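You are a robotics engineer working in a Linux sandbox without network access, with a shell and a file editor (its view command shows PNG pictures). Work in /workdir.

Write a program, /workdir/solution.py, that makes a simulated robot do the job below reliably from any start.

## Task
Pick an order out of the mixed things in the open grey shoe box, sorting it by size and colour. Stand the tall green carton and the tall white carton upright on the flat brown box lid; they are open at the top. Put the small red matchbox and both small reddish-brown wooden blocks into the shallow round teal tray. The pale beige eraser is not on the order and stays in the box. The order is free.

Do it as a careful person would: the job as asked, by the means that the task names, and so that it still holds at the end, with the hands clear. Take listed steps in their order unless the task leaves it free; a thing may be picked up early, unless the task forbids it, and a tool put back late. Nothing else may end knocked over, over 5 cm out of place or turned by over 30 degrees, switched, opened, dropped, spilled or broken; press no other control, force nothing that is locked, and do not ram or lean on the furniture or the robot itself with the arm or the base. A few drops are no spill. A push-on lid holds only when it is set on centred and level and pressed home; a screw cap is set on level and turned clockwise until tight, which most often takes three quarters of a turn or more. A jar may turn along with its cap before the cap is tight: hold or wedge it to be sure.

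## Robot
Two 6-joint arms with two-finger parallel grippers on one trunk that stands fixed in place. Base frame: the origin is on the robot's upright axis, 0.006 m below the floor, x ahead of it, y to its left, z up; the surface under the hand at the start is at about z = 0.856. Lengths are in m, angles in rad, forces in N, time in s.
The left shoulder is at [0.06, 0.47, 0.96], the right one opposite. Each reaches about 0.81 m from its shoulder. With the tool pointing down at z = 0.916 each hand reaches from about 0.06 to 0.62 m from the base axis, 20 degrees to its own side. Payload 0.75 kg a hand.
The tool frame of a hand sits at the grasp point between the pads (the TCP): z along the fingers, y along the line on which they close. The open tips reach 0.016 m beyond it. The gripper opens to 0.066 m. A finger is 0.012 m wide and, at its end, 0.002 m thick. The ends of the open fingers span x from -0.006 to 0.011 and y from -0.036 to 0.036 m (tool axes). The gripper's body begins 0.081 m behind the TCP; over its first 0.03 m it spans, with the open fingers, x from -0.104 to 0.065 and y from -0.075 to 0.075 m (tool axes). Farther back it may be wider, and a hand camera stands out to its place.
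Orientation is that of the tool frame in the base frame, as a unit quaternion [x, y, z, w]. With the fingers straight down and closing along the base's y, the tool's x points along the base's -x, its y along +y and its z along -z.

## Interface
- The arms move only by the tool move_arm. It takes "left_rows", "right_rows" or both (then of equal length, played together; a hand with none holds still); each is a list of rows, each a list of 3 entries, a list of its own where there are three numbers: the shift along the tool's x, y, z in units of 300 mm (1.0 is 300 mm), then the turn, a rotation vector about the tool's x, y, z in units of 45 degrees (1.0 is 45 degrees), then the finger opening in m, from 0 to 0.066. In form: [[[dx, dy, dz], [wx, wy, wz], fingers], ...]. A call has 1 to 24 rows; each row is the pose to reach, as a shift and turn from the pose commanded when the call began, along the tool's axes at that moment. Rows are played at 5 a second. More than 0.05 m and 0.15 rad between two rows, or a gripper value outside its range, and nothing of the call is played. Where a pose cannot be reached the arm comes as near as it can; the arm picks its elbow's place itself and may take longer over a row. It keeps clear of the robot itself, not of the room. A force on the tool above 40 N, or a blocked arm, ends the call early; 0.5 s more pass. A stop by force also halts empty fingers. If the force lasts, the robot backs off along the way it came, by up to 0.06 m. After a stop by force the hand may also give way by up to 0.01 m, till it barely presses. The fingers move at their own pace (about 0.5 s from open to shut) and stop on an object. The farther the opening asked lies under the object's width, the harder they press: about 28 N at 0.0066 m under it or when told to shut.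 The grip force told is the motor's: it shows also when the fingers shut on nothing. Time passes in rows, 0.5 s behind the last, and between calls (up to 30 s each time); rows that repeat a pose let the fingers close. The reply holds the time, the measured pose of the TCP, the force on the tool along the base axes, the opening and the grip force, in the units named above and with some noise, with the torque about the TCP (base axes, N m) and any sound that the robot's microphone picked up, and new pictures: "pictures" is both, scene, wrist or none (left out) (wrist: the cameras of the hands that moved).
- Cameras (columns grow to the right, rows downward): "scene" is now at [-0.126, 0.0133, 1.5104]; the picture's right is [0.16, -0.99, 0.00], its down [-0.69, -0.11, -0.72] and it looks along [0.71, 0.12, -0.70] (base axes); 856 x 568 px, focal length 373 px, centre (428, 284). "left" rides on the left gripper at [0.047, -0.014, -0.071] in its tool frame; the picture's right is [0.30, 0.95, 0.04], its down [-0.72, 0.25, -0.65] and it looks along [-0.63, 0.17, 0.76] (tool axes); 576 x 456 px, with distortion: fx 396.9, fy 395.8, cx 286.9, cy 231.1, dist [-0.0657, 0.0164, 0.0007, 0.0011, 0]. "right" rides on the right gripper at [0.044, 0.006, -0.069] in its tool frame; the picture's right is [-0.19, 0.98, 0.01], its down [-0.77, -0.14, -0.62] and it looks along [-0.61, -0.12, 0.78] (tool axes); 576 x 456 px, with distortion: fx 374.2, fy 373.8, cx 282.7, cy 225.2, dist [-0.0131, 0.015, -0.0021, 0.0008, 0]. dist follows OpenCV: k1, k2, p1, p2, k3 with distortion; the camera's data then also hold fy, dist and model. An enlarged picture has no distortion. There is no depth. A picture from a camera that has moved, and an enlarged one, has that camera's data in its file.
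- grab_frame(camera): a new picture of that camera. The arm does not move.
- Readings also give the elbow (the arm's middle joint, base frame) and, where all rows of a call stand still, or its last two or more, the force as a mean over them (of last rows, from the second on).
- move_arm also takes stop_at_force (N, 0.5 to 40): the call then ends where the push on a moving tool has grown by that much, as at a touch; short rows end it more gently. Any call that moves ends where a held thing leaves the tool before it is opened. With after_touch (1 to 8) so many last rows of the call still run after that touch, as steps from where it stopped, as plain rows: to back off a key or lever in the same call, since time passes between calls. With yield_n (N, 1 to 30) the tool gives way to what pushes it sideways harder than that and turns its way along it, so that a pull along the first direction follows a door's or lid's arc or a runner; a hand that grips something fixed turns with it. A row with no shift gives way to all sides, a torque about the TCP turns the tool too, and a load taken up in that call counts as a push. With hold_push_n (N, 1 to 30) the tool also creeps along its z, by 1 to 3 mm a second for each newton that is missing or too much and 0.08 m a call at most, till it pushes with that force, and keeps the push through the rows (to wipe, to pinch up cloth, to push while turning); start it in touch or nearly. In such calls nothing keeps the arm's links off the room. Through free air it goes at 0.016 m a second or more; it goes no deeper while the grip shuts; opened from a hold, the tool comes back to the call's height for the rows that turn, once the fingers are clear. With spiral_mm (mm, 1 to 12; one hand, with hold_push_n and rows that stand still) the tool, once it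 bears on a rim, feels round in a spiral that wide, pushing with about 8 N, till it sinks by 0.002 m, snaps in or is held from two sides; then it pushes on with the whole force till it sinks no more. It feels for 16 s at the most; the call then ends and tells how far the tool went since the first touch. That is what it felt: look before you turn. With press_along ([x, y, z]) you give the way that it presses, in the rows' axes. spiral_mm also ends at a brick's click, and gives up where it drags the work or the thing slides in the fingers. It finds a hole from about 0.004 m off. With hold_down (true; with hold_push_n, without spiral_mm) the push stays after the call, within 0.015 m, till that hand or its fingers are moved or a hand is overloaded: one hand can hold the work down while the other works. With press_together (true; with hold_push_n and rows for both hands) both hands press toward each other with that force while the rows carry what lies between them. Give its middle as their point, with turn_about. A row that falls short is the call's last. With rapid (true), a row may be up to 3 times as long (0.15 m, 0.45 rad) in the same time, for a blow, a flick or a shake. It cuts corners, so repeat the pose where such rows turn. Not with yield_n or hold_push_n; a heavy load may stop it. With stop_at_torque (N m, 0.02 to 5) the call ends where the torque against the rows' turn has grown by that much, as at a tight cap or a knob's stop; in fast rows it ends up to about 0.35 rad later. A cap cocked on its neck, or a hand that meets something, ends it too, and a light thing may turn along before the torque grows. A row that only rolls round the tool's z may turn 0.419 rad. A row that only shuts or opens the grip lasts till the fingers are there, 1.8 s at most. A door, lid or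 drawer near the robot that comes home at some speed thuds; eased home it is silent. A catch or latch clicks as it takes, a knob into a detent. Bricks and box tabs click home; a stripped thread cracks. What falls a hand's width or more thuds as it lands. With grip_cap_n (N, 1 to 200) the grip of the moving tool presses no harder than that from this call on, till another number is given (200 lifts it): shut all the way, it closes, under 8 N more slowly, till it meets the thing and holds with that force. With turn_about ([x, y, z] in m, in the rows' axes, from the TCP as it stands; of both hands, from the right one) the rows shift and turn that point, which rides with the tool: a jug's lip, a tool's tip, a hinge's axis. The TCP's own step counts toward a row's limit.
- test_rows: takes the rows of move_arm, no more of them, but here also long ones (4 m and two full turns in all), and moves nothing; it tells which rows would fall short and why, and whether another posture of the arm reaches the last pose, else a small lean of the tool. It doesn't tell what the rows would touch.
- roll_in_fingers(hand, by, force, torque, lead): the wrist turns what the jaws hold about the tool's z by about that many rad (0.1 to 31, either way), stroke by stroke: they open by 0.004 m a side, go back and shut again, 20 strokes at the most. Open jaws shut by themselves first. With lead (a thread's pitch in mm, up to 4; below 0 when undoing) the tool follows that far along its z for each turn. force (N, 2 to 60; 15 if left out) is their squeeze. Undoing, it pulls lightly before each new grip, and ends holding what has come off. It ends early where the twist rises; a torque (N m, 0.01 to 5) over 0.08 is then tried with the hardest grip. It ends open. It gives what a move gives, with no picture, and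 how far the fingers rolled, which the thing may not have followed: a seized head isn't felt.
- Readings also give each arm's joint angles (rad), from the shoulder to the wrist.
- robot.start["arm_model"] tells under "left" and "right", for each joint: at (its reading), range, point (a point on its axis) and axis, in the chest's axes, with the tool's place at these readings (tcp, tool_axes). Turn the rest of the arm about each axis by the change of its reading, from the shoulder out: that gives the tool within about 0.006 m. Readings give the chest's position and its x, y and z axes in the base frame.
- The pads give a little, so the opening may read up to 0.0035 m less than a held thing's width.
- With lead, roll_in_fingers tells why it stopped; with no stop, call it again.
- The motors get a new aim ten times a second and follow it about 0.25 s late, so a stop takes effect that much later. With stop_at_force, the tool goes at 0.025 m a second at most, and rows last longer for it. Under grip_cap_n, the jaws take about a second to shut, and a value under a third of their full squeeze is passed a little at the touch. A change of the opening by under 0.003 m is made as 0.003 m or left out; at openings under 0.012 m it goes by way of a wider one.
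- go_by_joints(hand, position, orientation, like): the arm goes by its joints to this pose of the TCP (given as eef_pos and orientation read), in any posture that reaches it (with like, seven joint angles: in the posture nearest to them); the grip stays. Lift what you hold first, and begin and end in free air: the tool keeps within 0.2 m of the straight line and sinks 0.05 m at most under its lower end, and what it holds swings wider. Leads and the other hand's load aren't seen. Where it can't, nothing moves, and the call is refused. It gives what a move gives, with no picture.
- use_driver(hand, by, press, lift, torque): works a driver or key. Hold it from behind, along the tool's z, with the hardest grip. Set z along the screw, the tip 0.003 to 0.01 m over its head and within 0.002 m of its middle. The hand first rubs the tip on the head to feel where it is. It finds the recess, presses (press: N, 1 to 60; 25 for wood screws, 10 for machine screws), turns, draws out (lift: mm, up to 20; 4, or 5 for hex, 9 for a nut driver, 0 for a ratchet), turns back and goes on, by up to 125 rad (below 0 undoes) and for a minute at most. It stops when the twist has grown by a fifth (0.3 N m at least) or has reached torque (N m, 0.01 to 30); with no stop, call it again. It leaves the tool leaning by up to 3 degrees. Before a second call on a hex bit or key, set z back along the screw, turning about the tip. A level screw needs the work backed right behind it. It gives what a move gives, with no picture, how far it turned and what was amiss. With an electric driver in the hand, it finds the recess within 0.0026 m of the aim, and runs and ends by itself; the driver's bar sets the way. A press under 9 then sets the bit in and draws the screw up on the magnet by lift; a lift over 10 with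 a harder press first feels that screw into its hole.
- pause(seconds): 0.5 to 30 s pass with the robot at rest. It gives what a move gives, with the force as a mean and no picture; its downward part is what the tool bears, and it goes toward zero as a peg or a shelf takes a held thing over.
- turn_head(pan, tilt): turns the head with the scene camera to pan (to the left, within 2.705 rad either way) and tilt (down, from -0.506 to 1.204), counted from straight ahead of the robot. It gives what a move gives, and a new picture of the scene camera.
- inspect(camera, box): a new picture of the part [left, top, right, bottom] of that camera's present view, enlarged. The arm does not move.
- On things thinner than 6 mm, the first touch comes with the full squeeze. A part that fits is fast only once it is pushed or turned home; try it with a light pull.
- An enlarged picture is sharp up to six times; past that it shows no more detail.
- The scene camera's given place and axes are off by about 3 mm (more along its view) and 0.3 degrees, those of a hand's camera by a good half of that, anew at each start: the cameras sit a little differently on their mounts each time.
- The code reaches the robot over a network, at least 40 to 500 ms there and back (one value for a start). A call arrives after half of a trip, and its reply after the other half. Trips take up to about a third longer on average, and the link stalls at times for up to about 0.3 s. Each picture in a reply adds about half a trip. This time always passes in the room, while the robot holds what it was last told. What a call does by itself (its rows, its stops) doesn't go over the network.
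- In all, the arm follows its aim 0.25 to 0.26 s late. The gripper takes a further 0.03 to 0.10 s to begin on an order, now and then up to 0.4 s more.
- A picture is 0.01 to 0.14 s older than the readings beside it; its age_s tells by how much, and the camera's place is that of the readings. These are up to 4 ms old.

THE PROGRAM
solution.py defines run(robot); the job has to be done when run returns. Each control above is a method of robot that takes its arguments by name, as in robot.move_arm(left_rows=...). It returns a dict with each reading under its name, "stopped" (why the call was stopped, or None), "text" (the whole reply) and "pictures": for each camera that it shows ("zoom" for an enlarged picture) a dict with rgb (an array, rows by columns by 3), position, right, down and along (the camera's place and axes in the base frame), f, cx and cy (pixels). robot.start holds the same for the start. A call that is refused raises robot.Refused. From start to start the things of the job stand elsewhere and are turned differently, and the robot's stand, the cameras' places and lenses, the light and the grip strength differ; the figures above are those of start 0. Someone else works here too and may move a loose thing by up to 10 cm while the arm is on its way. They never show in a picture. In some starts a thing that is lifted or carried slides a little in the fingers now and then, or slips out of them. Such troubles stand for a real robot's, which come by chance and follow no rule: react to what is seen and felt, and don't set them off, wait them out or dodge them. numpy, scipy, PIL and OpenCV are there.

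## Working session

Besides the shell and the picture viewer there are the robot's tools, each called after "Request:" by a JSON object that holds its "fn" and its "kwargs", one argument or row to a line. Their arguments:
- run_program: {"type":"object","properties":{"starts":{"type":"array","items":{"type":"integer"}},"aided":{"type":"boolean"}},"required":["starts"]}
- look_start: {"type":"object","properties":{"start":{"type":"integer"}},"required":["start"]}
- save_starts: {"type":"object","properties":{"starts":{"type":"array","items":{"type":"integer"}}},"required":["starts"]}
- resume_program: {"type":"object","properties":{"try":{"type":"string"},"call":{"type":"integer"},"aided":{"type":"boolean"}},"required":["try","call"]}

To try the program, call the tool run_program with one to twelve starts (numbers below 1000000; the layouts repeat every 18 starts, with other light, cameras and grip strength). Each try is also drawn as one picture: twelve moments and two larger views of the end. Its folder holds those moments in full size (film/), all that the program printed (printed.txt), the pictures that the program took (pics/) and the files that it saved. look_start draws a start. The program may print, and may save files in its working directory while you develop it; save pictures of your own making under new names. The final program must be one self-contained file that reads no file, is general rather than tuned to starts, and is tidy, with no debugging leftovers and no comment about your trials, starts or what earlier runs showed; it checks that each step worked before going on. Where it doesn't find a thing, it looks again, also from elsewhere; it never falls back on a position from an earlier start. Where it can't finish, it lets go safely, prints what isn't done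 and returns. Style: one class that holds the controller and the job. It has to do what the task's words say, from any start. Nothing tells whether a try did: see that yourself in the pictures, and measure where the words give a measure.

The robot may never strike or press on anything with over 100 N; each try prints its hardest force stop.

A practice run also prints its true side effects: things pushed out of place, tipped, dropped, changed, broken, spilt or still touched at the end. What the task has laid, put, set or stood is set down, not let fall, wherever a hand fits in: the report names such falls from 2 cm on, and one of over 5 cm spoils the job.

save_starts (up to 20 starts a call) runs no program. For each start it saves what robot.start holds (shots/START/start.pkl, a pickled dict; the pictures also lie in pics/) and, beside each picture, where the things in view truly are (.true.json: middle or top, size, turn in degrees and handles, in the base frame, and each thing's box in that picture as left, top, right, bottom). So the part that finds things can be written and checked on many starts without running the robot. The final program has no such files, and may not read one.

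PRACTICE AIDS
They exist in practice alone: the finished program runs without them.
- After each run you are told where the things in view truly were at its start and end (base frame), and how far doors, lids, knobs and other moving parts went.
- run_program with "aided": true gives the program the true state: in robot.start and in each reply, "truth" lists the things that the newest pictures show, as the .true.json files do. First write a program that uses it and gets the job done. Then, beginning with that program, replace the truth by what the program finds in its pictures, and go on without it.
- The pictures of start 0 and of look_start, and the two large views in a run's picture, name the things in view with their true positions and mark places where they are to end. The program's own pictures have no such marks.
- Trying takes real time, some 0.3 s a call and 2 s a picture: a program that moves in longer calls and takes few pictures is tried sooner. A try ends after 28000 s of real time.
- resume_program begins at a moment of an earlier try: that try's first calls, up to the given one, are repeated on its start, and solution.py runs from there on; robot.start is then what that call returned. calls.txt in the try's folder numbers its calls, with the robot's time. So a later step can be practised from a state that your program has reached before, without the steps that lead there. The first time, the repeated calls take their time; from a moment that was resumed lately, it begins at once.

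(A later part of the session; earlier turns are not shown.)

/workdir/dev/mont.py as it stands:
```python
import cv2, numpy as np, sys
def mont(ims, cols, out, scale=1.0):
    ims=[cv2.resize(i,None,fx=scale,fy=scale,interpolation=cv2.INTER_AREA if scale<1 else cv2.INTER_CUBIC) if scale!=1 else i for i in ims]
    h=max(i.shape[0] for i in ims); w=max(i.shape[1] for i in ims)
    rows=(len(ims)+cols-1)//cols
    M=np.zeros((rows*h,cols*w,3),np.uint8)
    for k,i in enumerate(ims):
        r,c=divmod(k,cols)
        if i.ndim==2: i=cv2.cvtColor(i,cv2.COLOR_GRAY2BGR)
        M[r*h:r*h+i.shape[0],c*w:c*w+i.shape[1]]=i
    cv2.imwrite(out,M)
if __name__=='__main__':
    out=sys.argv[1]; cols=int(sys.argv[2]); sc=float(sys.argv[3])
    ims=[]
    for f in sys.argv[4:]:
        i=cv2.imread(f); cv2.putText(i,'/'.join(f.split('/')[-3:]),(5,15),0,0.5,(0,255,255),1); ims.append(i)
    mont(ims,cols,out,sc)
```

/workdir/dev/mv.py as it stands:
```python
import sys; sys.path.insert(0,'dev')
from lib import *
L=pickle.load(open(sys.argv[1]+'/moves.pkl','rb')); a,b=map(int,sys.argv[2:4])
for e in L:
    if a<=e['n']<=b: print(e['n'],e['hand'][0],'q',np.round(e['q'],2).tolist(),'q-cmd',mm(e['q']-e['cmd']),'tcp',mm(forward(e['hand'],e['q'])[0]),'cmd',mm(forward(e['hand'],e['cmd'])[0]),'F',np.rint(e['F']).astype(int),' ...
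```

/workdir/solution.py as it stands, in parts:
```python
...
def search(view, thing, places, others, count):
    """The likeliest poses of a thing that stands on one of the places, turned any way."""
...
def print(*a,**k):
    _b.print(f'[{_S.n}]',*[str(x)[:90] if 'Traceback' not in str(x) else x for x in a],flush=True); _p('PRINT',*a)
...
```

```bash
cd /workdir && R=runs/018_start1016; python dev/mont.py /tmp/m.jpg 3 1 $R/v164_small.jpg $R/v166_again.jpg $R/v182_small.jpg $R/v206_again.jpg $R/v242_again.jpg $R/v269_again.jpg; python dev/mv.py $R 164 226; grep -E "^ *(18[2-9]|20[4-6]) " $R/calls.txt | cut -c1-200
```

```text
164 r q [1.0, 0.31, 1.24, 0.03, 0.96, 2.49] q-cmd [ 0  1 19 -4  6  2] tcp [ 361    9 1072] cmd [ 363   13 1081] F [ -9 -15  -6] M [-0.43, 0.15, 0.06] 0
165 r q [0.89, 0.7, 1.01, 0.08, 1.74, 2.65] q-cmd [-2  3 15 -1 -9 -5] tcp [348 -92 918] cmd [348 -91 923] F [-13 -16  -2] M [0.28, -0.38, 0.02] 0
166 r q [0.89, 0.7, 1.01, 0.08, 1.74, 2.65] q-cmd [-2  3 15 -1 -9 -5] tcp [348 -92 918] cmd [348 -91 923] F [-14 -16  -2] M [0.31, -0.38, 0.02] 0
167 r q [0.89, 0.72, 1.01, 0.08, 1.74, 2.65] q-cmd [ 0  3 14  1 -3 -3] tcp [348 -93 910] cmd [350 -91 915] F [-15 -17  -2] M [0.36, -0.25, 0.0] 0
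168 r q [0.89, 0.74, 1.01, 0.08, 1.74, 2.66] q-cmd [-1  2 14  0 -7 -4] tcp [346 -91 903] cmd [347 -89 908] F [ -7 -10   1] M [-0.03, -0.05, 0.03] 0
169 r q [0.9, 0.75, 1.01, 0.08, 1.74, 2.66] q-cmd [-4  4 13  0 -8 -5] tcp [345 -92 895] cmd [344 -89 901] F [-12 -15  -1] M [0.21, -0.16, -0.06] 0
170 r q [0.9, 0.76, 1.01, 0.08, 1.74, 2.66] q-cmd [ -1   0  13  -1 -10  -4] tcp [342 -90 890] cmd [342 -89 893] F [3 2 5] M [-0.36, 0.23, 0.09] 0
171 r q [0.9, 0.77, 1.02, 0.08, 1.72, 2.66] q-cmd [-1  5 -3  0  3 -6] tcp [339 -91 881] cmd [339 -90 883] F [ -9 -13   4] M [0.37, -0.03, -0.05] 0
172 r q [0.9, 0.77, 1.03, 0.09, 1.71, 2.65] q-cmd [ -4   2 -14  11  15 -20] tcp [337 -89 879] cmd [337 -90 875] F [13 13 17] M [0.35, 1.01, -0.05] 0
173 r q [0.9, 0.77, 1.04, 0.09, 1.7, 2.65] q-cmd [ -4  -5  -4  13   1 -18] tcp [338 -88 879] cmd [337 -90 875] F [-3 -6 11] M [0.85, 0.5, -0.09] 0
174 r q [0.9, 0.77, 1.03, 0.09, 1.71, 2.65] q-cmd [ 0 42 10  1 -4 -5] tcp [337 -88 882] cmd [340 -85 904] F [-4 -4 -7] M [0.38, -0.21, -0.03] 0
175 r q [0.9, 0.77, 1.03, 0.09, 1.72, 2.65] q-cmd [ 0 42  7  1 -1 -5] tcp [337 -88 883] cmd [340 -85 904] F [-4 -4 -6] M [0.35, -0.18, -0.05] 0
176 r q [0.89, 0.72, 0.97, 0.07, 1.78, 2.65] q-cmd [ 2 52  4  0  0  0] tcp [349 -90 921] cmd [351 -89 947] F [ 3  6 -6] M [0.11, -0.13, -0.02] 0
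177 r q [0.02, -0.55, 1.75, -0.03, 1.45, 1.53] q-cmd [ 2 18  5  3  5  1] tcp [ 329 -472 1179] cmd [ 326 -473 1186] F [ 8  1 10] M [0.09, 0.45, 0.0] 0
181 r q [1.0, 0.32, 1.23, 0.02, 0.96, 2.48] q-cmd [ 0  3 14 -6  6 -1] tcp [ 365   10 1073] cmd [ 366   13 1081] F [ -9 -15  -6] M [-0.42, 0.13, 0.05] 0
182 r q [1.0, 0.32, 1.23, 0.02, 0.96, 2.48] q-cmd [ 0  3 14 -6  6 -1] tcp [ 365   10 1073] cmd [ 366   13 1081] F [ -9 -14  -5] M [-0.44, 0.12, 0.03] 0
184 r q [1.06, 0.58, 1.01, -0.19, 1.82, 2.75] q-cmd [   5 -127  -13   -5   15   -6] tcp [317 -85 984] cmd [318 -87 921] F [-1 -2  1] M [0.46, 0.09, 0.01] 0
186 r q [1.06, 0.58, 1.01, -0.19, 1.83, 2.75] q-cmd [   4 -127  -11   -5   20  -14] tcp [316 -86 984] cmd [317 -86 921] F [-2 -3  1] M [0.47, 0.03, 0.04] 0
188 r q [1.06, 0.59, 0.99, -0.19, 1.84, 2.74] q-cmd [   2 -116  -30   -5   33  -16] tcp [318 -85 984] cmd [317 -86 921] F [-4 -7 -2] M [0.43, -0.07, 0.05] 0
190 r q [1.06, 0.59, 0.99, -0.2, 1.84, 2.75] q-cmd [   3 -118  -30   -6   34  -15] tcp [317 -85 985] cmd [317 -86 921] F [ -7 -12  -5] M [0.4, -0.18, 0.02] 0
191 r q [0.02, -0.54, 1.73, -0.03, 1.46, 1.54] q-cmd [  3  28 -11  -1  13   4] tcp [ 330 -472 1182] cmd [ 325 -472 1186] F [ 9  2 11] M [-0.08, 0.4, -0.06] 0
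195 r q [1.0, 0.31, 1.24, 0.02, 0.96, 2.49] q-cmd [-2 -3 23 -6  4  3] tcp [ 363    8 1072] cmd [ 364   13 1081] F [ -7 -11  -3] M [-0.44, 0.21, 0.04] 0
196 r q [1.0, 0.31, 1.24, 0.02, 0.96, 2.49] q-cmd [-2 -3 23 -6 -2  3] tcp [ 364    9 1073] cmd [ 364   13 1081] F [ -7 -12  -3] M [-0.38, 0.11, 0.03] 0
198 r q [1.01, 0.42, 1.24, -0.08, 1.57, 2.7] q-cmd [  -4  -71 -100    2  128  -28] tcp [319 -92 983] cmd [318 -91 921] F [-5 -7 -3] M [0.17, -0.23, 0.0] 0
199 r q [0.01, -0.55, 1.74, -0.02, 1.46, 1.52] q-cmd [ 5 14  1  1 12  4] tcp [ 327 -473 1181] cmd [ 326 -474 1186] F [ 7  1 11] M [-0.08, 0.44, -0.11] 0
203 r q [0.99, 0.31, 1.24, 0.03, 0.96, 2.48] q-cmd [-2  0 14  0  9 -4] tcp [ 364    7 1074] cmd [ 365   10 1081] F [ -9 -14  -5] M [-0.33, 0.3, 0.02] 0
204 r q [0.99, 0.31, 1.24, 0.03, 0.96, 2.48] q-cmd [-2  2 13  0  9 -4] tcp [ 365    7 1073] cmd [ 365   10 1081] F [ -9 -15  -5] M [-0.34, 0.33, 0.02] 0
205 r q [1.04, 0.59, 1.2, -0.14, 1.62, 2.74] q-cmd [ 2  4 -3  0  9 -1] tcp [316 -91 920] cmd [317 -90 920] F [2 3 6] M [-0.35, 0.13, 0.0] 0
206 r q [1.04, 0.6, 1.2, -0.14, 1.62, 2.74] q-cmd [ 2  6 -3  0  7 -1] tcp [316 -91 919] cmd [317 -90 920] F [0 1 6] M [-0.4, 0.14, -0.01] 0
207 r q [1.03, 0.6, 1.22, -0.14, 1.59, 2.73] q-cmd [3 3 4 3 1 5] tcp [318 -91 909] cmd [320 -91 911] F [1 2 5] M [-0.32, 0.28, -0.14] 0
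208 r q [1.03, 0.62, 1.22, -0.14, 1.58, 2.73] q-cmd [ 1  8 -4  2  6  0] tcp [319 -91 901] cmd [320 -91 903] F [2 3 5] M [-0.26, 0.28, -0.13] 0
209 r q [1.03, 0.62, 1.23, -0.14, 1.56, 2.73] q-cmd [  0   0  -6   2  11 -10] tcp [319 -91 897] cmd [320 -91 895] F [ 6  9 16] M [0.37, 0.46, 0.02] 0
210 r q [1.03, 0.61, 1.25, -0.13, 1.54, 2.73] q-cmd [  0 -17  -5  10   9 -14] tcp [318 -89 896] cmd [319 -91 887] F [ 6 11 22] M [0.19, 1.06, -0.07] 0
211 r q [1.04, 0.61, 1.24, -0.13, 1.56, 2.74] q-cmd [ -7  11  18   8 -10  -7] tcp [315 -91 899] cmd [316 -87 910] F [ -8 -15  -2] M [0.46, -0.08, 0.04] 0
212 r q [1.04, 0.61, 1.25, -0.14, 1.55, 2.74] q-cmd [-6 -3 -3  6  4 -7] tcp [316 -90 898] cmd [315 -89 896] F [ 8 11 15] M [0.27, 0.44, -0.04] 0
213 r q [1.04, 0.6, 1.26, -0.14, 1.53, 2.74] q-cmd [ -6 -16  -7   6   6  -9] tcp [316 -89 896] cmd [314 -90 887] F [ 7 11 21] M [0.47, 0.62, -0.04] 0
214 r q [1.02, 0.62, 1.22, -0.14, 1.57, 2.72] q-cmd [  0   4  17   5 -11  -4] tcp [323 -91 900] cmd [325 -89 907] F [-11 -16  -3] M [0.43, -0.13, 0.01] 0
215 r q [1.02, 0.62, 1.23, -0.14, 1.55, 2.72] q-cmd [ -1  -4  -1   5   1 -11] tcp [323 -91 897] cmd [324 -91 895] F [ 4  8 13] M [0.11, 0.49, 0.05] 0
216 r q [1.02, 0.61, 1.23, -0.14, 1.54, 2.71] q-cmd [ -2 -17  -7   6   8 -19] tcp [324 -90 897] cmd [323 -91 887] F [ 7 10 21] M [0.4, 0.99, -0.04] 0
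217 r q [1.04, 0.61, 1.25, -0.14, 1.56, 2.75] q-cmd [-6 42  2  0 -9 -3] tcp [312 -91 898] cmd [310 -89 918] F [13 17 -1] M [0.19, -0.05, 0.0] 0
218 r q [1.04, 0.6, 1.25, -0.14, 1.55, 2.75] q-cmd [ -6  27 -11  -1  13  -3] tcp [313 -90 898] cmd [311 -88 907] F [5 9 5] M [-0.03, 0.38, 0.02] 0
219 r q [1.04, 0.6, 1.26, -0.14, 1.53, 2.75] q-cmd [ -6 -13 -12  -1  13  -7] tcp [313 -89 897] cmd [310 -89 887] F [ 6  6 22] M [0.68, 0.43, 0.03] 0
220 r q [1.02, 0.62, 1.21, -0.14, 1.57, 2.72] q-cmd [  3   0  22   7 -17   3] tcp [326 -90 901] cmd [329 -90 907] F [-12 -17  -2] M [0.41, -0.14, -0.01] 0
221 r q [1.02, 0.62, 1.21, -0.14, 1.56, 2.71] q-cmd [ 3 -4  5  7 -1 -5] tcp [326 -89 898] cmd [329 -90 897] F [ 2  8 11] M [-0.15, 0.39, -0.02] 0
222 r q [1.02, 0.62, 1.22, -0.14, 1.54, 2.71] q-cmd [  1 -14 -10   7  10 -11] tcp [327 -89 896] cmd [328 -92 887] F [ 5 10 20] M [0.26, 0.66, -0.05] 0
223 r q [1.02, 0.62, 1.22, -0.14, 1.56, 2.71] q-cmd [ 0 39 15  2 -8  1] tcp [327 -90 899] cmd [329 -86 921] F [ 7 12 -4] M [-0.14, 0.22, -0.07] 0
224 r q [1.02, 0.62, 1.22, -0.14, 1.56, 2.71] q-cmd [ 0 39 15  2 -8  1] tcp [327 -90 899] cmd [329 -86 921] F [ 4  6 -5] M [-0.03, 0.01, -0.03] 0
225 r q [1.02, 0.61, 1.1, -0.15, 1.71, 2.7] q-cmd [ 1 46 15  2 -8  6] tcp [326 -89 942] cmd [328 -88 967] F [ 0  0 -8] M [0.43, -0.14, 0.03] 0
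226 r q [0.0, -0.54, 1.74, -0.02, 1.45, 1.52] q-cmd [ 1 26 -4  2  2  0] tcp [ 331 -474 1180] cmd [ 325 -474 1186] F [ 9  2 10] M [0.11, 0.48, 0.0] 0
182 422.9 s move_arm
183 451.0 s move_arm
184 451.9 s go_by_joints
185 454.1 s move_arm
186 455.0 s go_by_joints
187 458.1 s move_arm
188 458.9 s go_by_joints
189 462.1 s move_arm
204 518.6 s move_arm
205 545.7 s move_arm
206 546.7 s move_arm
```

View /tmp/m.jpg

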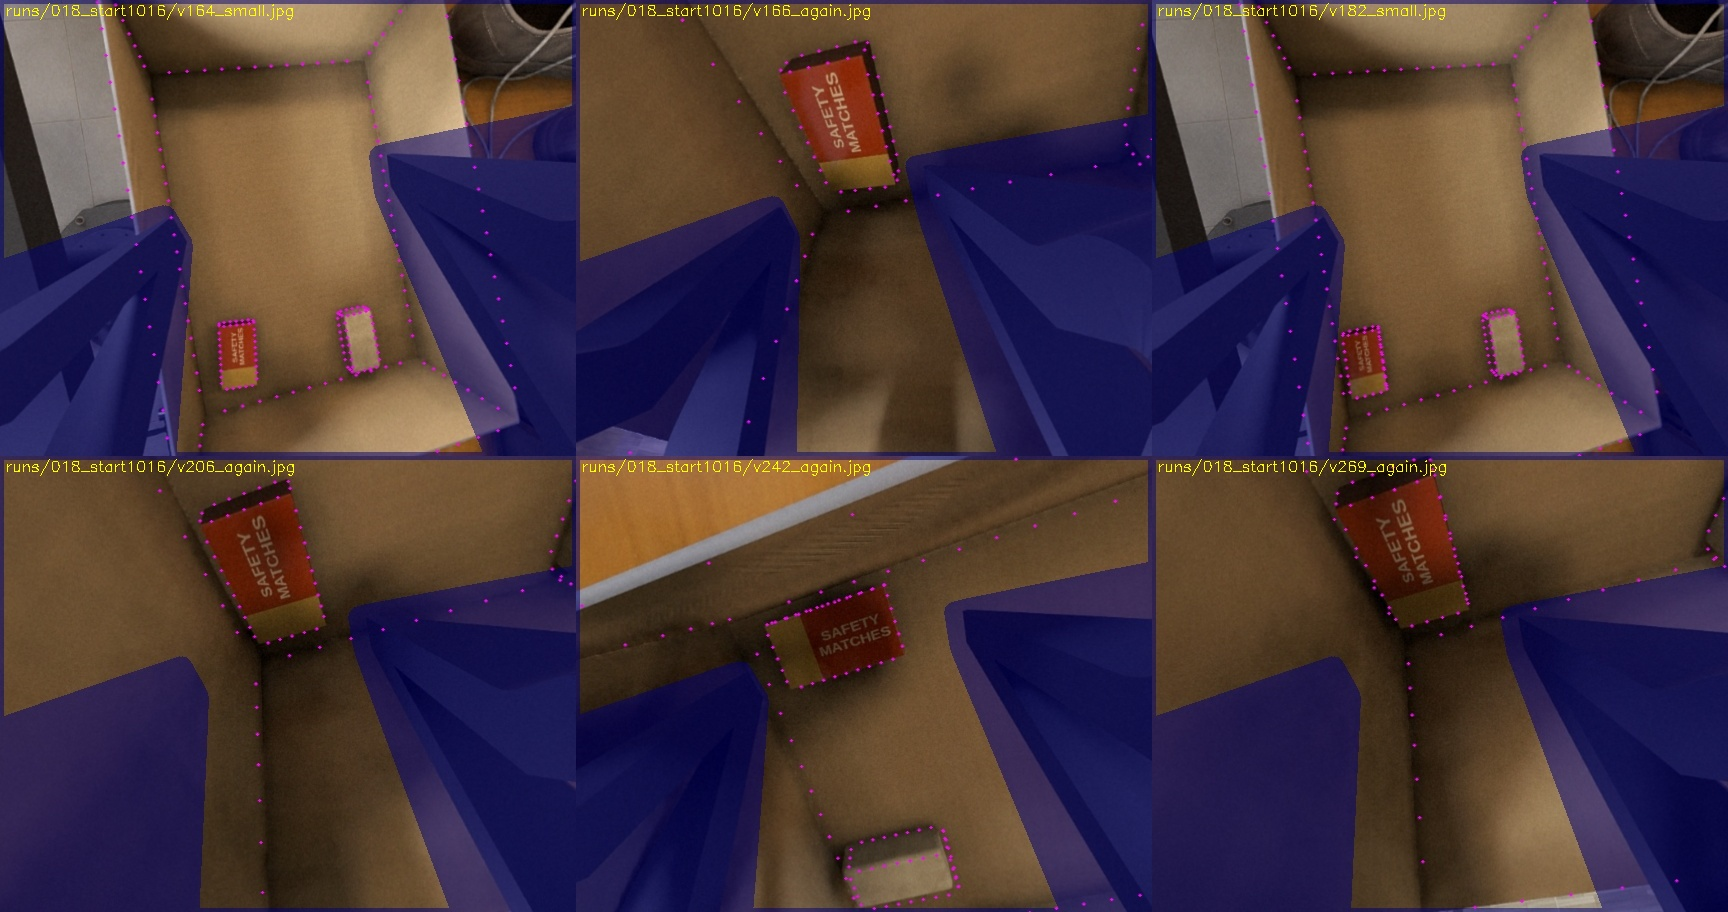

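```bash
cd /workdir; cat dev/t13.py; cat dev/sub.py; cat src/d_find.py
```

```text
exec(open('/workdir/dev/lib.py').read())
from multiprocessing import Pool
def setup(k):
    rng=np.random.default_rng(k); me=fake(k%18); box,lid=me.things['box'],me.things['lid']
    for n,y in zip(CARTONS,(.06,-.06)): me.things[n]=changed(me.things[n],position=lid.position+[0,y,.035])
    er=[t for t in me.small if t.name=='eraser']; O=ordered(me.small); t0=O[rng.integers(len(O))]; rest=[x for x in me.small if x is not t0]
    while 1:
        a=rng.uniform(0,2*np.pi); t=changed(t0,position=t0.position+rng.uniform(.05,.1)*np.array([np.cos(a),np.sin(a),0]))
        if margin(box,corners(t)).min()>.004 and gaps(corners(t),solids(*rest)).min()>.001 and has_room(t,rest): break
    me.small=er+[t]; return me,t,er
def one(k):
    me,t,er=setup(k); box=me.things['box']
    m=margin(box,corners(t)).min(); g=gaps(corners(t),solids(*er)).min()
    if m>.035 and g>.02: return None
    o=me.others(t); G=best_grasps(me.arms['right'],t,obstacles(o))
    return k,t.name,mm(t.position[:2]),mm(within(box,t.position)[:2]),int(np.degrees(yaw_of(t)-yaw_of(box))),mm(m),mm(g),round(G[0].sight,1) if G else 0,np.array([cheapest(G).cost,me.plan_delivery(t,G,o).cost])
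if __name__=='__main__':
    with Pool(2) as P: R=P.map(one,range(540),5)
    R=[r for r in R if r]; c=np.array([r[-1] for r in R]); print(len(R),[(x,int((c[:,1]>x).sum())) for x in (2,4,6,10,16)])
    for r in R:
        if r[-1][1]>7: print(*r)
def sub(f,a,b):
    s=open('/workdir/'+f).read(); assert s.count(a)==1,(f,s.count(a),a); open('/workdir/'+f,'w').write(s.replace(a,b))
# ---------------------------------------------------------------- finding things

# The least and the most brightness, redness and yellowness of each thing, as logarithms.
COLOURS = {
    "box": ((4.3, -0.2, -0.25), (6, 0.15, 0.2)), "lid": ((3.3, 0.16, 0.13), (5.3, 0.56, 0.6)),
    "tray": ((3.3, -3, -0.3), (6, -0.5, 0.35)), "green carton": ((3, -3, 0.36), (6, -0.15, 3)),
    "white carton": ((4.7, -0.15, -0.2), (6, 0.12, 0.22))}
SEEN, WELL_SEEN = 0.6, 0.72
SMALL_DOUBT, CARTON_DOUBT = (0.001, 0.037, 0.015), (0.001, 0.04, 0.035)


def coloured(view, name):
    """Mask of the pixels that have the colour of a thing."""
    if name not in view.masks:
        low, high = COLOURS[name]
        view.masks[name] = ((view.colour > low) & (view.colour < high)).all(-1)
    return view.masks[name]


def in_sight(view, thing, shares, others, group=1):
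    """Those of a thing's points, or groups of points, that no thing hides."""
    cuboids = solids(*others) + (solids(thing) if thing.name == "box" else [])
    return shares[np.repeat(~hidden(view.eye, points_of(thing, shares[::group]), cuboids), group)]


def strokes_of(view, thing, others, count):
    return in_sight(view, thing, outline(thing, view.eye, count), others, 2)


def likeness(view, thing, strokes, spots, tolerance):
    """How well a picture bears out one pose of a thing or many, from 0 to 1, by edges and colour."""
    at = cells(view, project(view, points_of(thing, spots)))
    colour = (np.where(view.usable[at], coloured(view, thing.name)[at], 0.5).sum(-1) + 0.5) / (len(spots) + 1)
    distance = np.median(norm(thing.position + thing.size[2] * UP - view.eye))
    edges = edge_score(view, project(view, points_of(thing, strokes)), max(1.5, tolerance * view.f / distance))
    return (2 * edges + colour) / 3


def match_of(view, thing, others):
    spots = in_sight(view, thing, patches(thing, view.eye), others)
    return likeness(view, thing, strokes_of(view, thing, others, 120), spots, 0.0013)


def refine(views, thing, others, doubt=(0.001, 0.003, 0.003)):
    """A thing fitted to some pictures; in doubt are also its level, its scale and how slender it is."""
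    step = min(0.008, thing.size.max() / 16)
    ray = thing.position + thing.size[2] * UP - views[0].eye

    def varied(rows):
        x, y, yaw, rise, scale, stretch = np.moveaxis(rows * [step, step, 0.08, *doubt], -1, 0)[..., None]
        slide = (rise + (scale + stretch) * thing.size[2]) * ray / ray[2] * [1, 1, 0]
        return changed(thing, position=thing.position + np.concatenate([x, y, rise], -1) + slide,
                       axes=turn("Z", yaw_of(thing) + yaw[..., 0]),
                       size=thing.size * (1 + scale + stretch * [-1, -1, 1])[..., None, :])

    def sketch(view, strokes):
        return view, lambda rows: project(view, points_of(varied(rows), strokes))

    outlines = [strokes_of(view, thing, others, 150 if thing.size.max() > 0.1 else 50) for view in views]
    outlines = [strokes[np.repeat(shows(view, points_of(thing, strokes[::2])), 2)]
                for view, strokes in zip(views, outlines)]
    sketches = [sketch(view, strokes) for view, strokes in zip(views, outlines) if len(strokes) > 20]
    if not sketches:
        return changed(thing, match=0.0)
    result = varied(fit(sketches, 800)[0])
    result.size = result.size[0]
    result.match = match_of(views[0], result, others) * has_room(result, others)
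    return result


def has_room(thing, others):
    """Whether a thing, in one pose or many, stands clear of the others."""
    spine = np.c_[[-0.25, 0, 0.25], np.zeros(3), np.full(3, 0.5)]
    return gaps(points_of(thing, spine), solids(*others)).min(-1) > 0.35 * thing.size.min()


def search(view, thing, places, others, count):
    """The likeliest poses of a thing that stands on one of the places, turned any way."""
    places = places[shows(view, places + thing.size[2] * UP)]
    if not len(places):
        return []
    step = thing.size[:2].max() / 16
    walls = [other for other in others if other.name == "box" and thing.name in CARTONS]
    poses = []
    for yaw in [0] if thing.name == "tray" else np.arange(-0.5, 0.5, 1 / 24) * np.pi:
        trials = changed(thing, position=places, axes=turn("Z", yaw))
        model = changed(trials, position=places.mean(0))
        scores = likeness(view, trials, strokes_of(view, model, walls, 60), patches(model, view.eye), 0.6 * step)
        poses.append(np.c_[places, np.full(len(places), yaw), scores][has_room(trials, others)])
    poses, found = np.concatenate(poses), []
    while len(poses) and len(found) < count:
        best = poses[poses[:, 4].argmax()]
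        found.append(changed(thing, position=best[:3], axes=turn("Z", best[3])))
        poses = poses[(norm(poses[:, :2] - best[:2]) > 3 * step) | (abs(np.sin(poses[:, 3] - best[3])) > 0.4)]
    return found


def places_around(middle, reach, thing):
    """A level grid of places within reach (along x and y) of the middle, fine enough for a thing."""
    step = thing.size[:2].max() / 16
    return middle + grid(*[np.arange(-span, span, step) for span in reach], [0])


def best_of(things):
    return max(things, key=lambda thing: thing.match)


def find(view, thing, places, others, **doubt):
    """The best fit of a thing on one of the places; its match tells whether it is there."""
    guesses = search(view, thing, places, others, 3)
    return best_of([changed(thing, match=0.0)] + [refine([view], guess, others, **doubt) for guess in guesses])


def mark_small(view, ground, is_table):
    """Sets the colours of the small things apart from that of the ground on which they lie."""
    usual = np.median(view.colour[cells(view, project(view, ground))], axis=0)
    light, red, yellow = np.moveaxis(view.colour - usual, -1, 0)
    reddish = (red - 0.3 * np.minimum(yellow, 0) > 0.085) & (view.colour[..., 1] > 0.1)
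    if is_table:
        # The table is as red as the blocks, so there the outline has to tell.
        reddish = 0.68 * (view.colour[..., 1] > 0.3)
    view.masks.update(dict.fromkeys(SMALL, reddish), eraser=(red < -0.03) & (light > 0.1))


def sorted_by_colour(view, thing, others):
    """A small thing refitted as the matchbox if its top has two colours, and otherwise as a block."""
    steps = np.linspace(-0.36, 0.36, 9)
    _, red, yellow = view.colour[cells(view, project(view, points_of(thing, grid(steps, steps / 2, [1]))))].T
    name = "matchbox" if np.ptp(np.percentile(red - yellow, [8, 92])) > 0.22 else "block"
    if name == thing.name or thing.size[2] > thing.size[1]:
        return thing
    height = USUAL_SIZE[name][2]
    top = unproject(view, project(view, points_of(thing, UP[None])), thing.position[2] + height)[0]
    other = new_thing(name, top - height * UP, yaw_of(thing))
    return changed(refine([view], other, others, SMALL_DOUBT), match=thing.match)


def find_small(view, places, others, names=SMALL, most=SMALL_COUNT):
    """The small things that lie on these places, on whichever face."""
    tops = places + 0.017 * UP
    open_to_view = shows(view, tops) & ~hidden(view.eye, tops, solids(*others))
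    places, tops, found = places[open_to_view], tops[open_to_view], []
    if len(places) < 30:
        return found
    mark_small(view, places, on_table(places[0], others))
    width = max(2, int(0.006 * view.f / np.median(norm(tops - view.eye))))
    core = cv2.erode((coloured(view, names[0]) > 0) & view.usable, np.ones((width, width)))
    while len(found) < most:
        for thing in others + found:
            if thing.size.max() < 0.1:
                core[silhouette(view, corners(thing), width // 2)] = 0
        near = cv2.dilate(core, np.ones((4 * width, 4 * width))) > 0
        spots, best = places[near[cells(view, project(view, tops))]], None
        for face in ([0, 1, 2], [0, 2, 1], [1, 2, 0]):
            shapes = [new_thing(name, places[0], size=np.array(USUAL_SIZE[name])[face]) for name in names]
            fitted = best_of(find(view, shape, spots, others + found, doubt=SMALL_DOUBT) for shape in shapes)
            if best is None or fitted.match > max(best.match + 0.08, WELL_SEEN):
                best = fitted
            if best.match > WELL_SEEN:
                break
        if best.match < SEEN:
            break
        found.append(sorted_by_colour(view, best, others + found) if best.name in SMALL else best)
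    return found


def find_again(view, thing, others):
    """A thing as a close view shows it: in its place, unless it fits clearly better nearby."""
    places = places_around(thing.position, (0.06, 0.06), thing)
    if thing.name in SMALL:
        shown = shows(view, places)
        mark_small(view, places[shown] if shown.any() else places, on_table(thing.position, others))
    else:
        # In the hand's shadow a carton's colour tells nothing.
        view.masks[thing.name] = np.full(view.usable.shape, 0.5)
    seen, rival = refine([view], thing, others), find(view, thing, places, others)
    return rival if rival.match > seen.match + 0.08 else seen


def align(view, pivot, covariance, landmarks, others):
    """Shifts a hand's camera, and turns it about the pivot, until the landmarks fit its picture.

    Gives the view so moved, that shift and turn, their covariance, and how well the edges fit.
    """
    strokes = np.concatenate([
        points_of(thing, strokes_of(view, thing, [other for other in landmarks + others if other is not thing],
                                    int(500 * thing.size[:2].mean()))) for thing in landmarks])
    strokes = strokes[np.repeat((abs(project(view, strokes[::2]) - view.centre) < view.centre + 20).all(-1), 2)]
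    if shows(view, strokes[::2]).sum() < 15:
        return view, np.zeros(6), covariance, 0.0
    spread = np.linalg.cholesky(covariance)

    def camera(rows):
        steps = rows @ spread.T
        turns = spin(steps[..., 3:])
        return pivot + steps[..., :3] + turns @ (view.eye - pivot), turns @ view.axes

    values, rest = fit([(view, lambda rows: project(view, strokes, *camera(rows)))], 3000)
    moved = changed(view, **dict(zip(("eye", "axes"), camera(values))))
    strokes = strokes[np.repeat(shows(moved, strokes[::2]), 2)]
    return moved, spread @ values, spread @ rest @ spread.T, edge_score(moved, project(moved, strokes), 1.5)
```

```bash
cd /workdir && grep -h "PLAN" runs/01[3-8]*/log.txt | grep -v carton | awk '{print $4,$5,$6,$7}' | sed 's/PLAN//' | awk '{print}' >/dev/null; grep -H "PLAN" runs/01[1-8]*/log.txt | grep -v carton | grep -v start1016 | python -c "
import sys,re
L=[(float(re.search(r'PLAN ([\d.]+)',l)[1]),l.strip()) for l in sys.stdin]
import numpy as np
c=np.array([x for x,_ in L]); print(len(c),np.percentile(c,[25,50,75,90,95,100]))
for x,l in sorted(L)[-14:]: print(l[5:190])
"; cp -r src /tmp/src_ctx5; cp solution.py dev/solution_018.py; cat src/c_vision.py
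```

```text
181 [ 0.3  0.5  0.9  1.9  3.2 10.7]
011_start13/log.txt:[181 453.3] PLAN 2.1 right matchbox g1.4 w29/51 [180 -10   0] off[-3 -2 20] back[ 0 -8 45] -> tray[ 466 -414  851] tw0
015_start80/log.txt:[130 298] PLAN 2.2 right block g1.3 w48/66 [-100    5   32] off[-2 -8 18] back[-5  1 53] -> tray[ 383 -323  852] tw-30
012_start17/log.txt:[224 586] PLAN 2.8 right matchbox g2.1 w50/66 [90 -5  8] off[-1  4 19] back[-4  0 46] -> tray[ 310 -437  861] tw-15
012_start3/log.txt:[137 354] PLAN 3.2 right matchbox g2.2 w50/66 [-80   0   8] off[ 1 -4 16] back[ 0  0 49] -> tray[ 381 -457  866] tw0
015_start87/log.txt:[146 334] PLAN 3.2 right matchbox g2.4 w49/66 [-90  -5   8] off[ 1 -4 19] back[ 4  0 46] -> tray[ 418 -405  855] tw-60
017_start87/log.txt:[144 352] PLAN 3.2 right matchbox g2.4 w49/66 [-90  -5   8] off[ 1 -4 19] back[ 4  0 46] -> tray[ 418 -332  855] tw-15
018_start1022/log.txt:[201 516] PLAN 3.3 right matchbox g2.6 w29/51 [-20  10  32] off[ 7 -4 19] back[-3 -8 46] -> tray[ 304 -517  855] tw15
012_start3/log.txt:[166 420] PLAN 3.7 right block g2.3 w51/66 [ 90 -10  -8] off[-2  2 23] back[-9  0 50] -> tray[ 318 -421  866] tw-30
012_start17/log.txt:[266 699] PLAN 4.7 right matchbox g2.7 w53/66 [-90   5 -16] off[-1  0 21] back[-4  0 45] -> tray[ 308 -434  861] tw-45
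012_start17/log.txt:[235 627] PLAN 5.0 right block g3.6 w29/51 [-10 -15 -24] off[-1  3 24] back[-8 14 47] -> tray[ 310 -509  861] tw0
012_start17/log.txt:[285 752] PLAN 5.4 right matchbox g3.4 w52/65 [-90   5 -24] off[-1  1 21] back[-4 10 45] -> tray[ 308 -434  861] tw-30
015_start80/log.txt:[165 380] PLAN 9.3 right matchbox g7.1 w31/53 [10 10  0] off[ 3 -1 20] back[ 1 -8 46] -> tray[ 386 -392  851] tw30
015_start80/log.txt:[175 426] PLAN 9.3 right matchbox g7.2 w31/53 [10 10  0] off[ 3 -1 20] back[ 1 -8 46] -> tray[ 386 -392  851] tw30
015_start80/log.txt:[185 476] PLAN 10.7 right matchbox g7.8 w31/44 [170 -15 -24] off[ 1 -3 23] back[  7 -13  43] -> tray[ 386 -392  851] tw60

# ---------------------------------------------------------------- pictures

EDGE_BINS = 16


def make_view(picture):
    """A picture without distortion, as brightness and two hues, with maps of its edges."""
    rgb, f = picture["rgb"], picture["f"]
    centre = np.array([picture["cx"], picture["cy"]]) - 0.5
    if picture.get("dist") is not None:
        lens = np.array([[f, 0, centre[0]], [0, picture.get("fy", f), centre[1]], [0, 0, 1]])
        ideal = np.array([[f, 0, centre[0]], [0, f, centre[1]], [0, 0, 1]])
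        maps = cv2.initUndistortRectifyMap(lens, np.array(picture["dist"], float), None, ideal,
                                           rgb.shape[1::-1], cv2.CV_32FC1)
        rgb = cv2.remap(rgb, *maps, cv2.INTER_LINEAR, borderMode=cv2.BORDER_REPLICATE)
    red, green, blue = cv2.split(np.log(cv2.GaussianBlur(rgb.astype(np.float32), (0, 0), 1.5) + 8))
    lab = cv2.cvtColor(cv2.GaussianBlur(rgb.astype(np.float32) / 255, (0, 0), 0.9), cv2.COLOR_RGB2Lab)
    lab *= np.float32([1, 1.5, 1.5]) / (cv2.blur(lab[..., 0], (15, 15)) + 30)[..., None]
    axes = Rotation.from_matrix(np.c_[picture["right"], picture["down"], picture["along"]])
    usable = np.zeros(rgb.shape[:2], np.uint8)
    usable[4:-4, 4:-4] = 1
    return Record(rgb=rgb, lab=lab, colour=np.dstack([(red + green + blue) / 3, red - green, green - blue]),
                  f=f, centre=centre, eye=np.array(picture["position"], float), axes=axes.as_matrix(),
                  usable=usable, edge_gap=edge_gaps(lab), masks={})


def edge_gaps(lab):
    """For each direction, how far each pixel is from the nearest edge that runs that way, in thirds."""
    dx, dy = (cv2.Sobel(lab, cv2.CV_32F, a, 1 - a) / 8 for a in (1, 0))
    xx, yy, xy = (dx * dx).sum(-1), (dy * dy).sum(-1), (dx * dy).sum(-1)
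    across = np.arctan2(2 * xy, xx - yy) / 2
    strength = 1e4 * np.sqrt(np.hypot(2 * xy, xx - yy))
    least = max(70.0, 2.5 * float(np.percentile(strength, 30)))
    edges = cv2.Canny((strength * np.cos(across)).astype(np.int16),
                      (strength * np.sin(across)).astype(np.int16), least, 2 * least, L2gradient=True)
    bins = (across / np.pi + 0.5) * EDGE_BINS
    maps = []
    for index in range(EDGE_BINS):
        alike = abs((bins - index + EDGE_BINS / 2) % EDGE_BINS - EDGE_BINS / 2) < 1.3
        distances = cv2.distanceTransform(np.uint8(~(alike & (edges > 0))), cv2.DIST_L2, 3)
        maps.append(cv2.convertScaleAbs(distances, alpha=3))
    return np.array(maps)


def project(view, points, eye=None, axes=None):
    """Pixels of points, for the view's own camera pose or for other poses of that camera."""
    eye, axes = (view.eye, view.axes) if eye is None else (eye, axes)
    local = (points - eye[..., None, :]) @ axes
    return local[..., :2] / np.maximum(local[..., 2:], 1e-3) * view.f + view.centre


def unproject(view, pixels, height):
    """Where the rays through these pixels reach a height."""
    rays = np.c_[(np.atleast_2d(pixels) - view.centre) / view.f, np.ones(np.size(pixels) // 2)]
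    rays = rays @ view.axes.T
    return view.eye + rays * (height - view.eye[2]) / np.minimum(rays[:, 2:], -1e-3)


def cells(view, pixels):
    """Row and column indices of pixels, held inside the picture."""
    rows, columns = view.usable.shape
    return (np.clip(pixels[..., 1] + 0.5, 0, rows - 1).astype(int),
            np.clip(pixels[..., 0] + 0.5, 0, columns - 1).astype(int))


def shows(view, points):
    """Which points lie in the usable part of a picture."""
    return view.usable[cells(view, project(view, points))] > 0


def silhouette(view, points, grown=0):
    """Mask of the convex outline of those points that lie before the camera, grown by some pixels."""
    mask = np.zeros_like(view.usable)
    points = points[(points - view.eye) @ view.axes[:, 2] > 0.004]
    if len(points):
        hull = cv2.convexHull(np.int32(np.rint(project(view, points))))
        cv2.fillConvexPoly(mask, hull, 1)
        cv2.polylines(mask, [hull], True, 1, 1 + 2 * grown)
    return mask > 0


def edge_score(view, strokes, tolerance):
    """Share of the strokes (pairs of pixels along a model's edges) that lie on like edges."""
    start, run = strokes[..., 0::2, :], strokes[..., 1::2, :] - strokes[..., 0::2, :]
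    bins = np.rint(np.arctan2(run[..., 1], run[..., 0]) / np.pi * EDGE_BINS).astype(int) % EDGE_BINS
    at = cells(view, start)
    match = 1 / (1 + (view.edge_gap[(bins,) + at] / (3.0 * tolerance)) ** 2)
    return np.where(view.usable[at], match, 0.3).sum(-1) / max(match.shape[-1], 10)


def stroke_slopes(draw, guess):
    """Pixels and normals of the strokes, and how each parameter shifts them along the normals."""
    strokes = draw(guess + np.r_[np.zeros((1, len(guess))), 1e-3 * np.eye(len(guess))])
    start, run = strokes[:, 0::2], strokes[0, 1::2] - strokes[0, 0::2]
    normals = unit(run[:, ::-1] * [1, -1])
    return start[0], normals, ((start[1:] - start[0]) * normals).sum(-1).T / 1e-3


def nearest_edges(view, pixels, normals, radius):
    """Offset along each normal to the best edge within the radius, and how clear that edge is."""
    offsets = np.arange(-radius - 1.5, radius + 1.6, 0.5)
    across = pixels[:, None] + offsets[:, None] * normals[:, None]
    profile = sum(cv2.remap(view.lab, np.float32(across + step * normals[:, None, ::-1] * [1, -1]), None,
                            cv2.INTER_LINEAR, borderMode=cv2.BORDER_REPLICATE) for step in (-2, 0, 2))
    slope = norm(profile[:, 4:] - profile[:, :-4]) / 6
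    before, middle, after, offsets = slope[:, :-2], slope[:, 1:-1], slope[:, 2:], offsets[3:-3]
    peaks = middle * ((middle >= before) & (middle > after))
    best = np.arange(len(pixels)), (peaks / (1 + (offsets / radius) ** 2)).argmax(1)
    shift = 0.25 * (after - before)[best] / np.maximum((2 * middle - before - after)[best], 1e-6)
    clear = np.clip(peaks[best] / 0.02, 0, 1) ** 2 * view.usable[cells(view, pixels)]
    return offsets[best[1]] + np.clip(shift, -0.5, 0.5), clear


def polish(sketches, guess):
    """Pulls the strokes onto the nearest edges; gives the parameters and their covariance."""
    for radius in (4, 3, 3, 2, 2):
        parts = []
        for view, draw in sketches:
            pixels, normals, slopes = stroke_slopes(draw, guess)
            parts.append((slopes, *nearest_edges(view, pixels, normals, radius)))
        slopes, offsets, clear = (np.concatenate(column) for column in zip(*parts))
        step = np.zeros(len(guess))
        for _ in range(3):
            weights = 0.25 * clear / (1 + ((offsets - slopes @ step) / (0.4 * radius)) ** 2)
            covariance = np.linalg.inv(slopes.T @ (slopes * weights[:, None]) + np.eye(len(guess)))
            step = covariance @ (slopes.T @ (weights * offsets) - guess)
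        guess = guess + step
    return guess, covariance


def fit(sketches, tries):
    """The best values of six parameters, each scaled to be about -1 to 1 beforehand.

    Each sketch is a view and a function that draws the strokes in it for rows of parameters.
    """
    def score(rows, tolerance):
        edges = [edge_score(view, draw(rows), tolerance) for view, draw in sketches]
        return np.mean(edges, axis=0) - 0.004 * (rows ** 2).sum(-1)

    random = np.random.default_rng(0)
    slopes = np.concatenate([stroke_slopes(draw, np.zeros(6))[2] for _, draw in sketches])
    metric = slopes.T @ slopes / len(slopes)
    rows = np.r_[np.zeros((1, 6)), random.normal(size=(tries, 6))]
    scale = np.clip(np.sqrt(np.trace(metric)) / 3, 3, 24)
    while True:
        ranked = rows[np.argsort(-score(rows, max(0.6 * scale, 1.5)))[:400]]
        kept = []
        while len(ranked) and len(kept) < 16:
            kept.append(ranked[0])
            apart = ranked - ranked[0]
            ranked = ranked[((apart @ metric) * apart).sum(-1) > scale ** 2]
        if scale < 2:
            break
        spread = np.linalg.cholesky(np.linalg.inv(4 * np.eye(6) + 3 * metric / scale ** 2))
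        around = np.repeat(kept, 70, axis=0)
        rows = np.r_[kept, around + random.normal(size=around.shape) @ spread.T]
        scale *= 0.72
    polished = [polish(sketches, row) for row in kept[:5]]
    return polished[score(np.array([row for row, _ in polished]), 1.5).argmax()]
```

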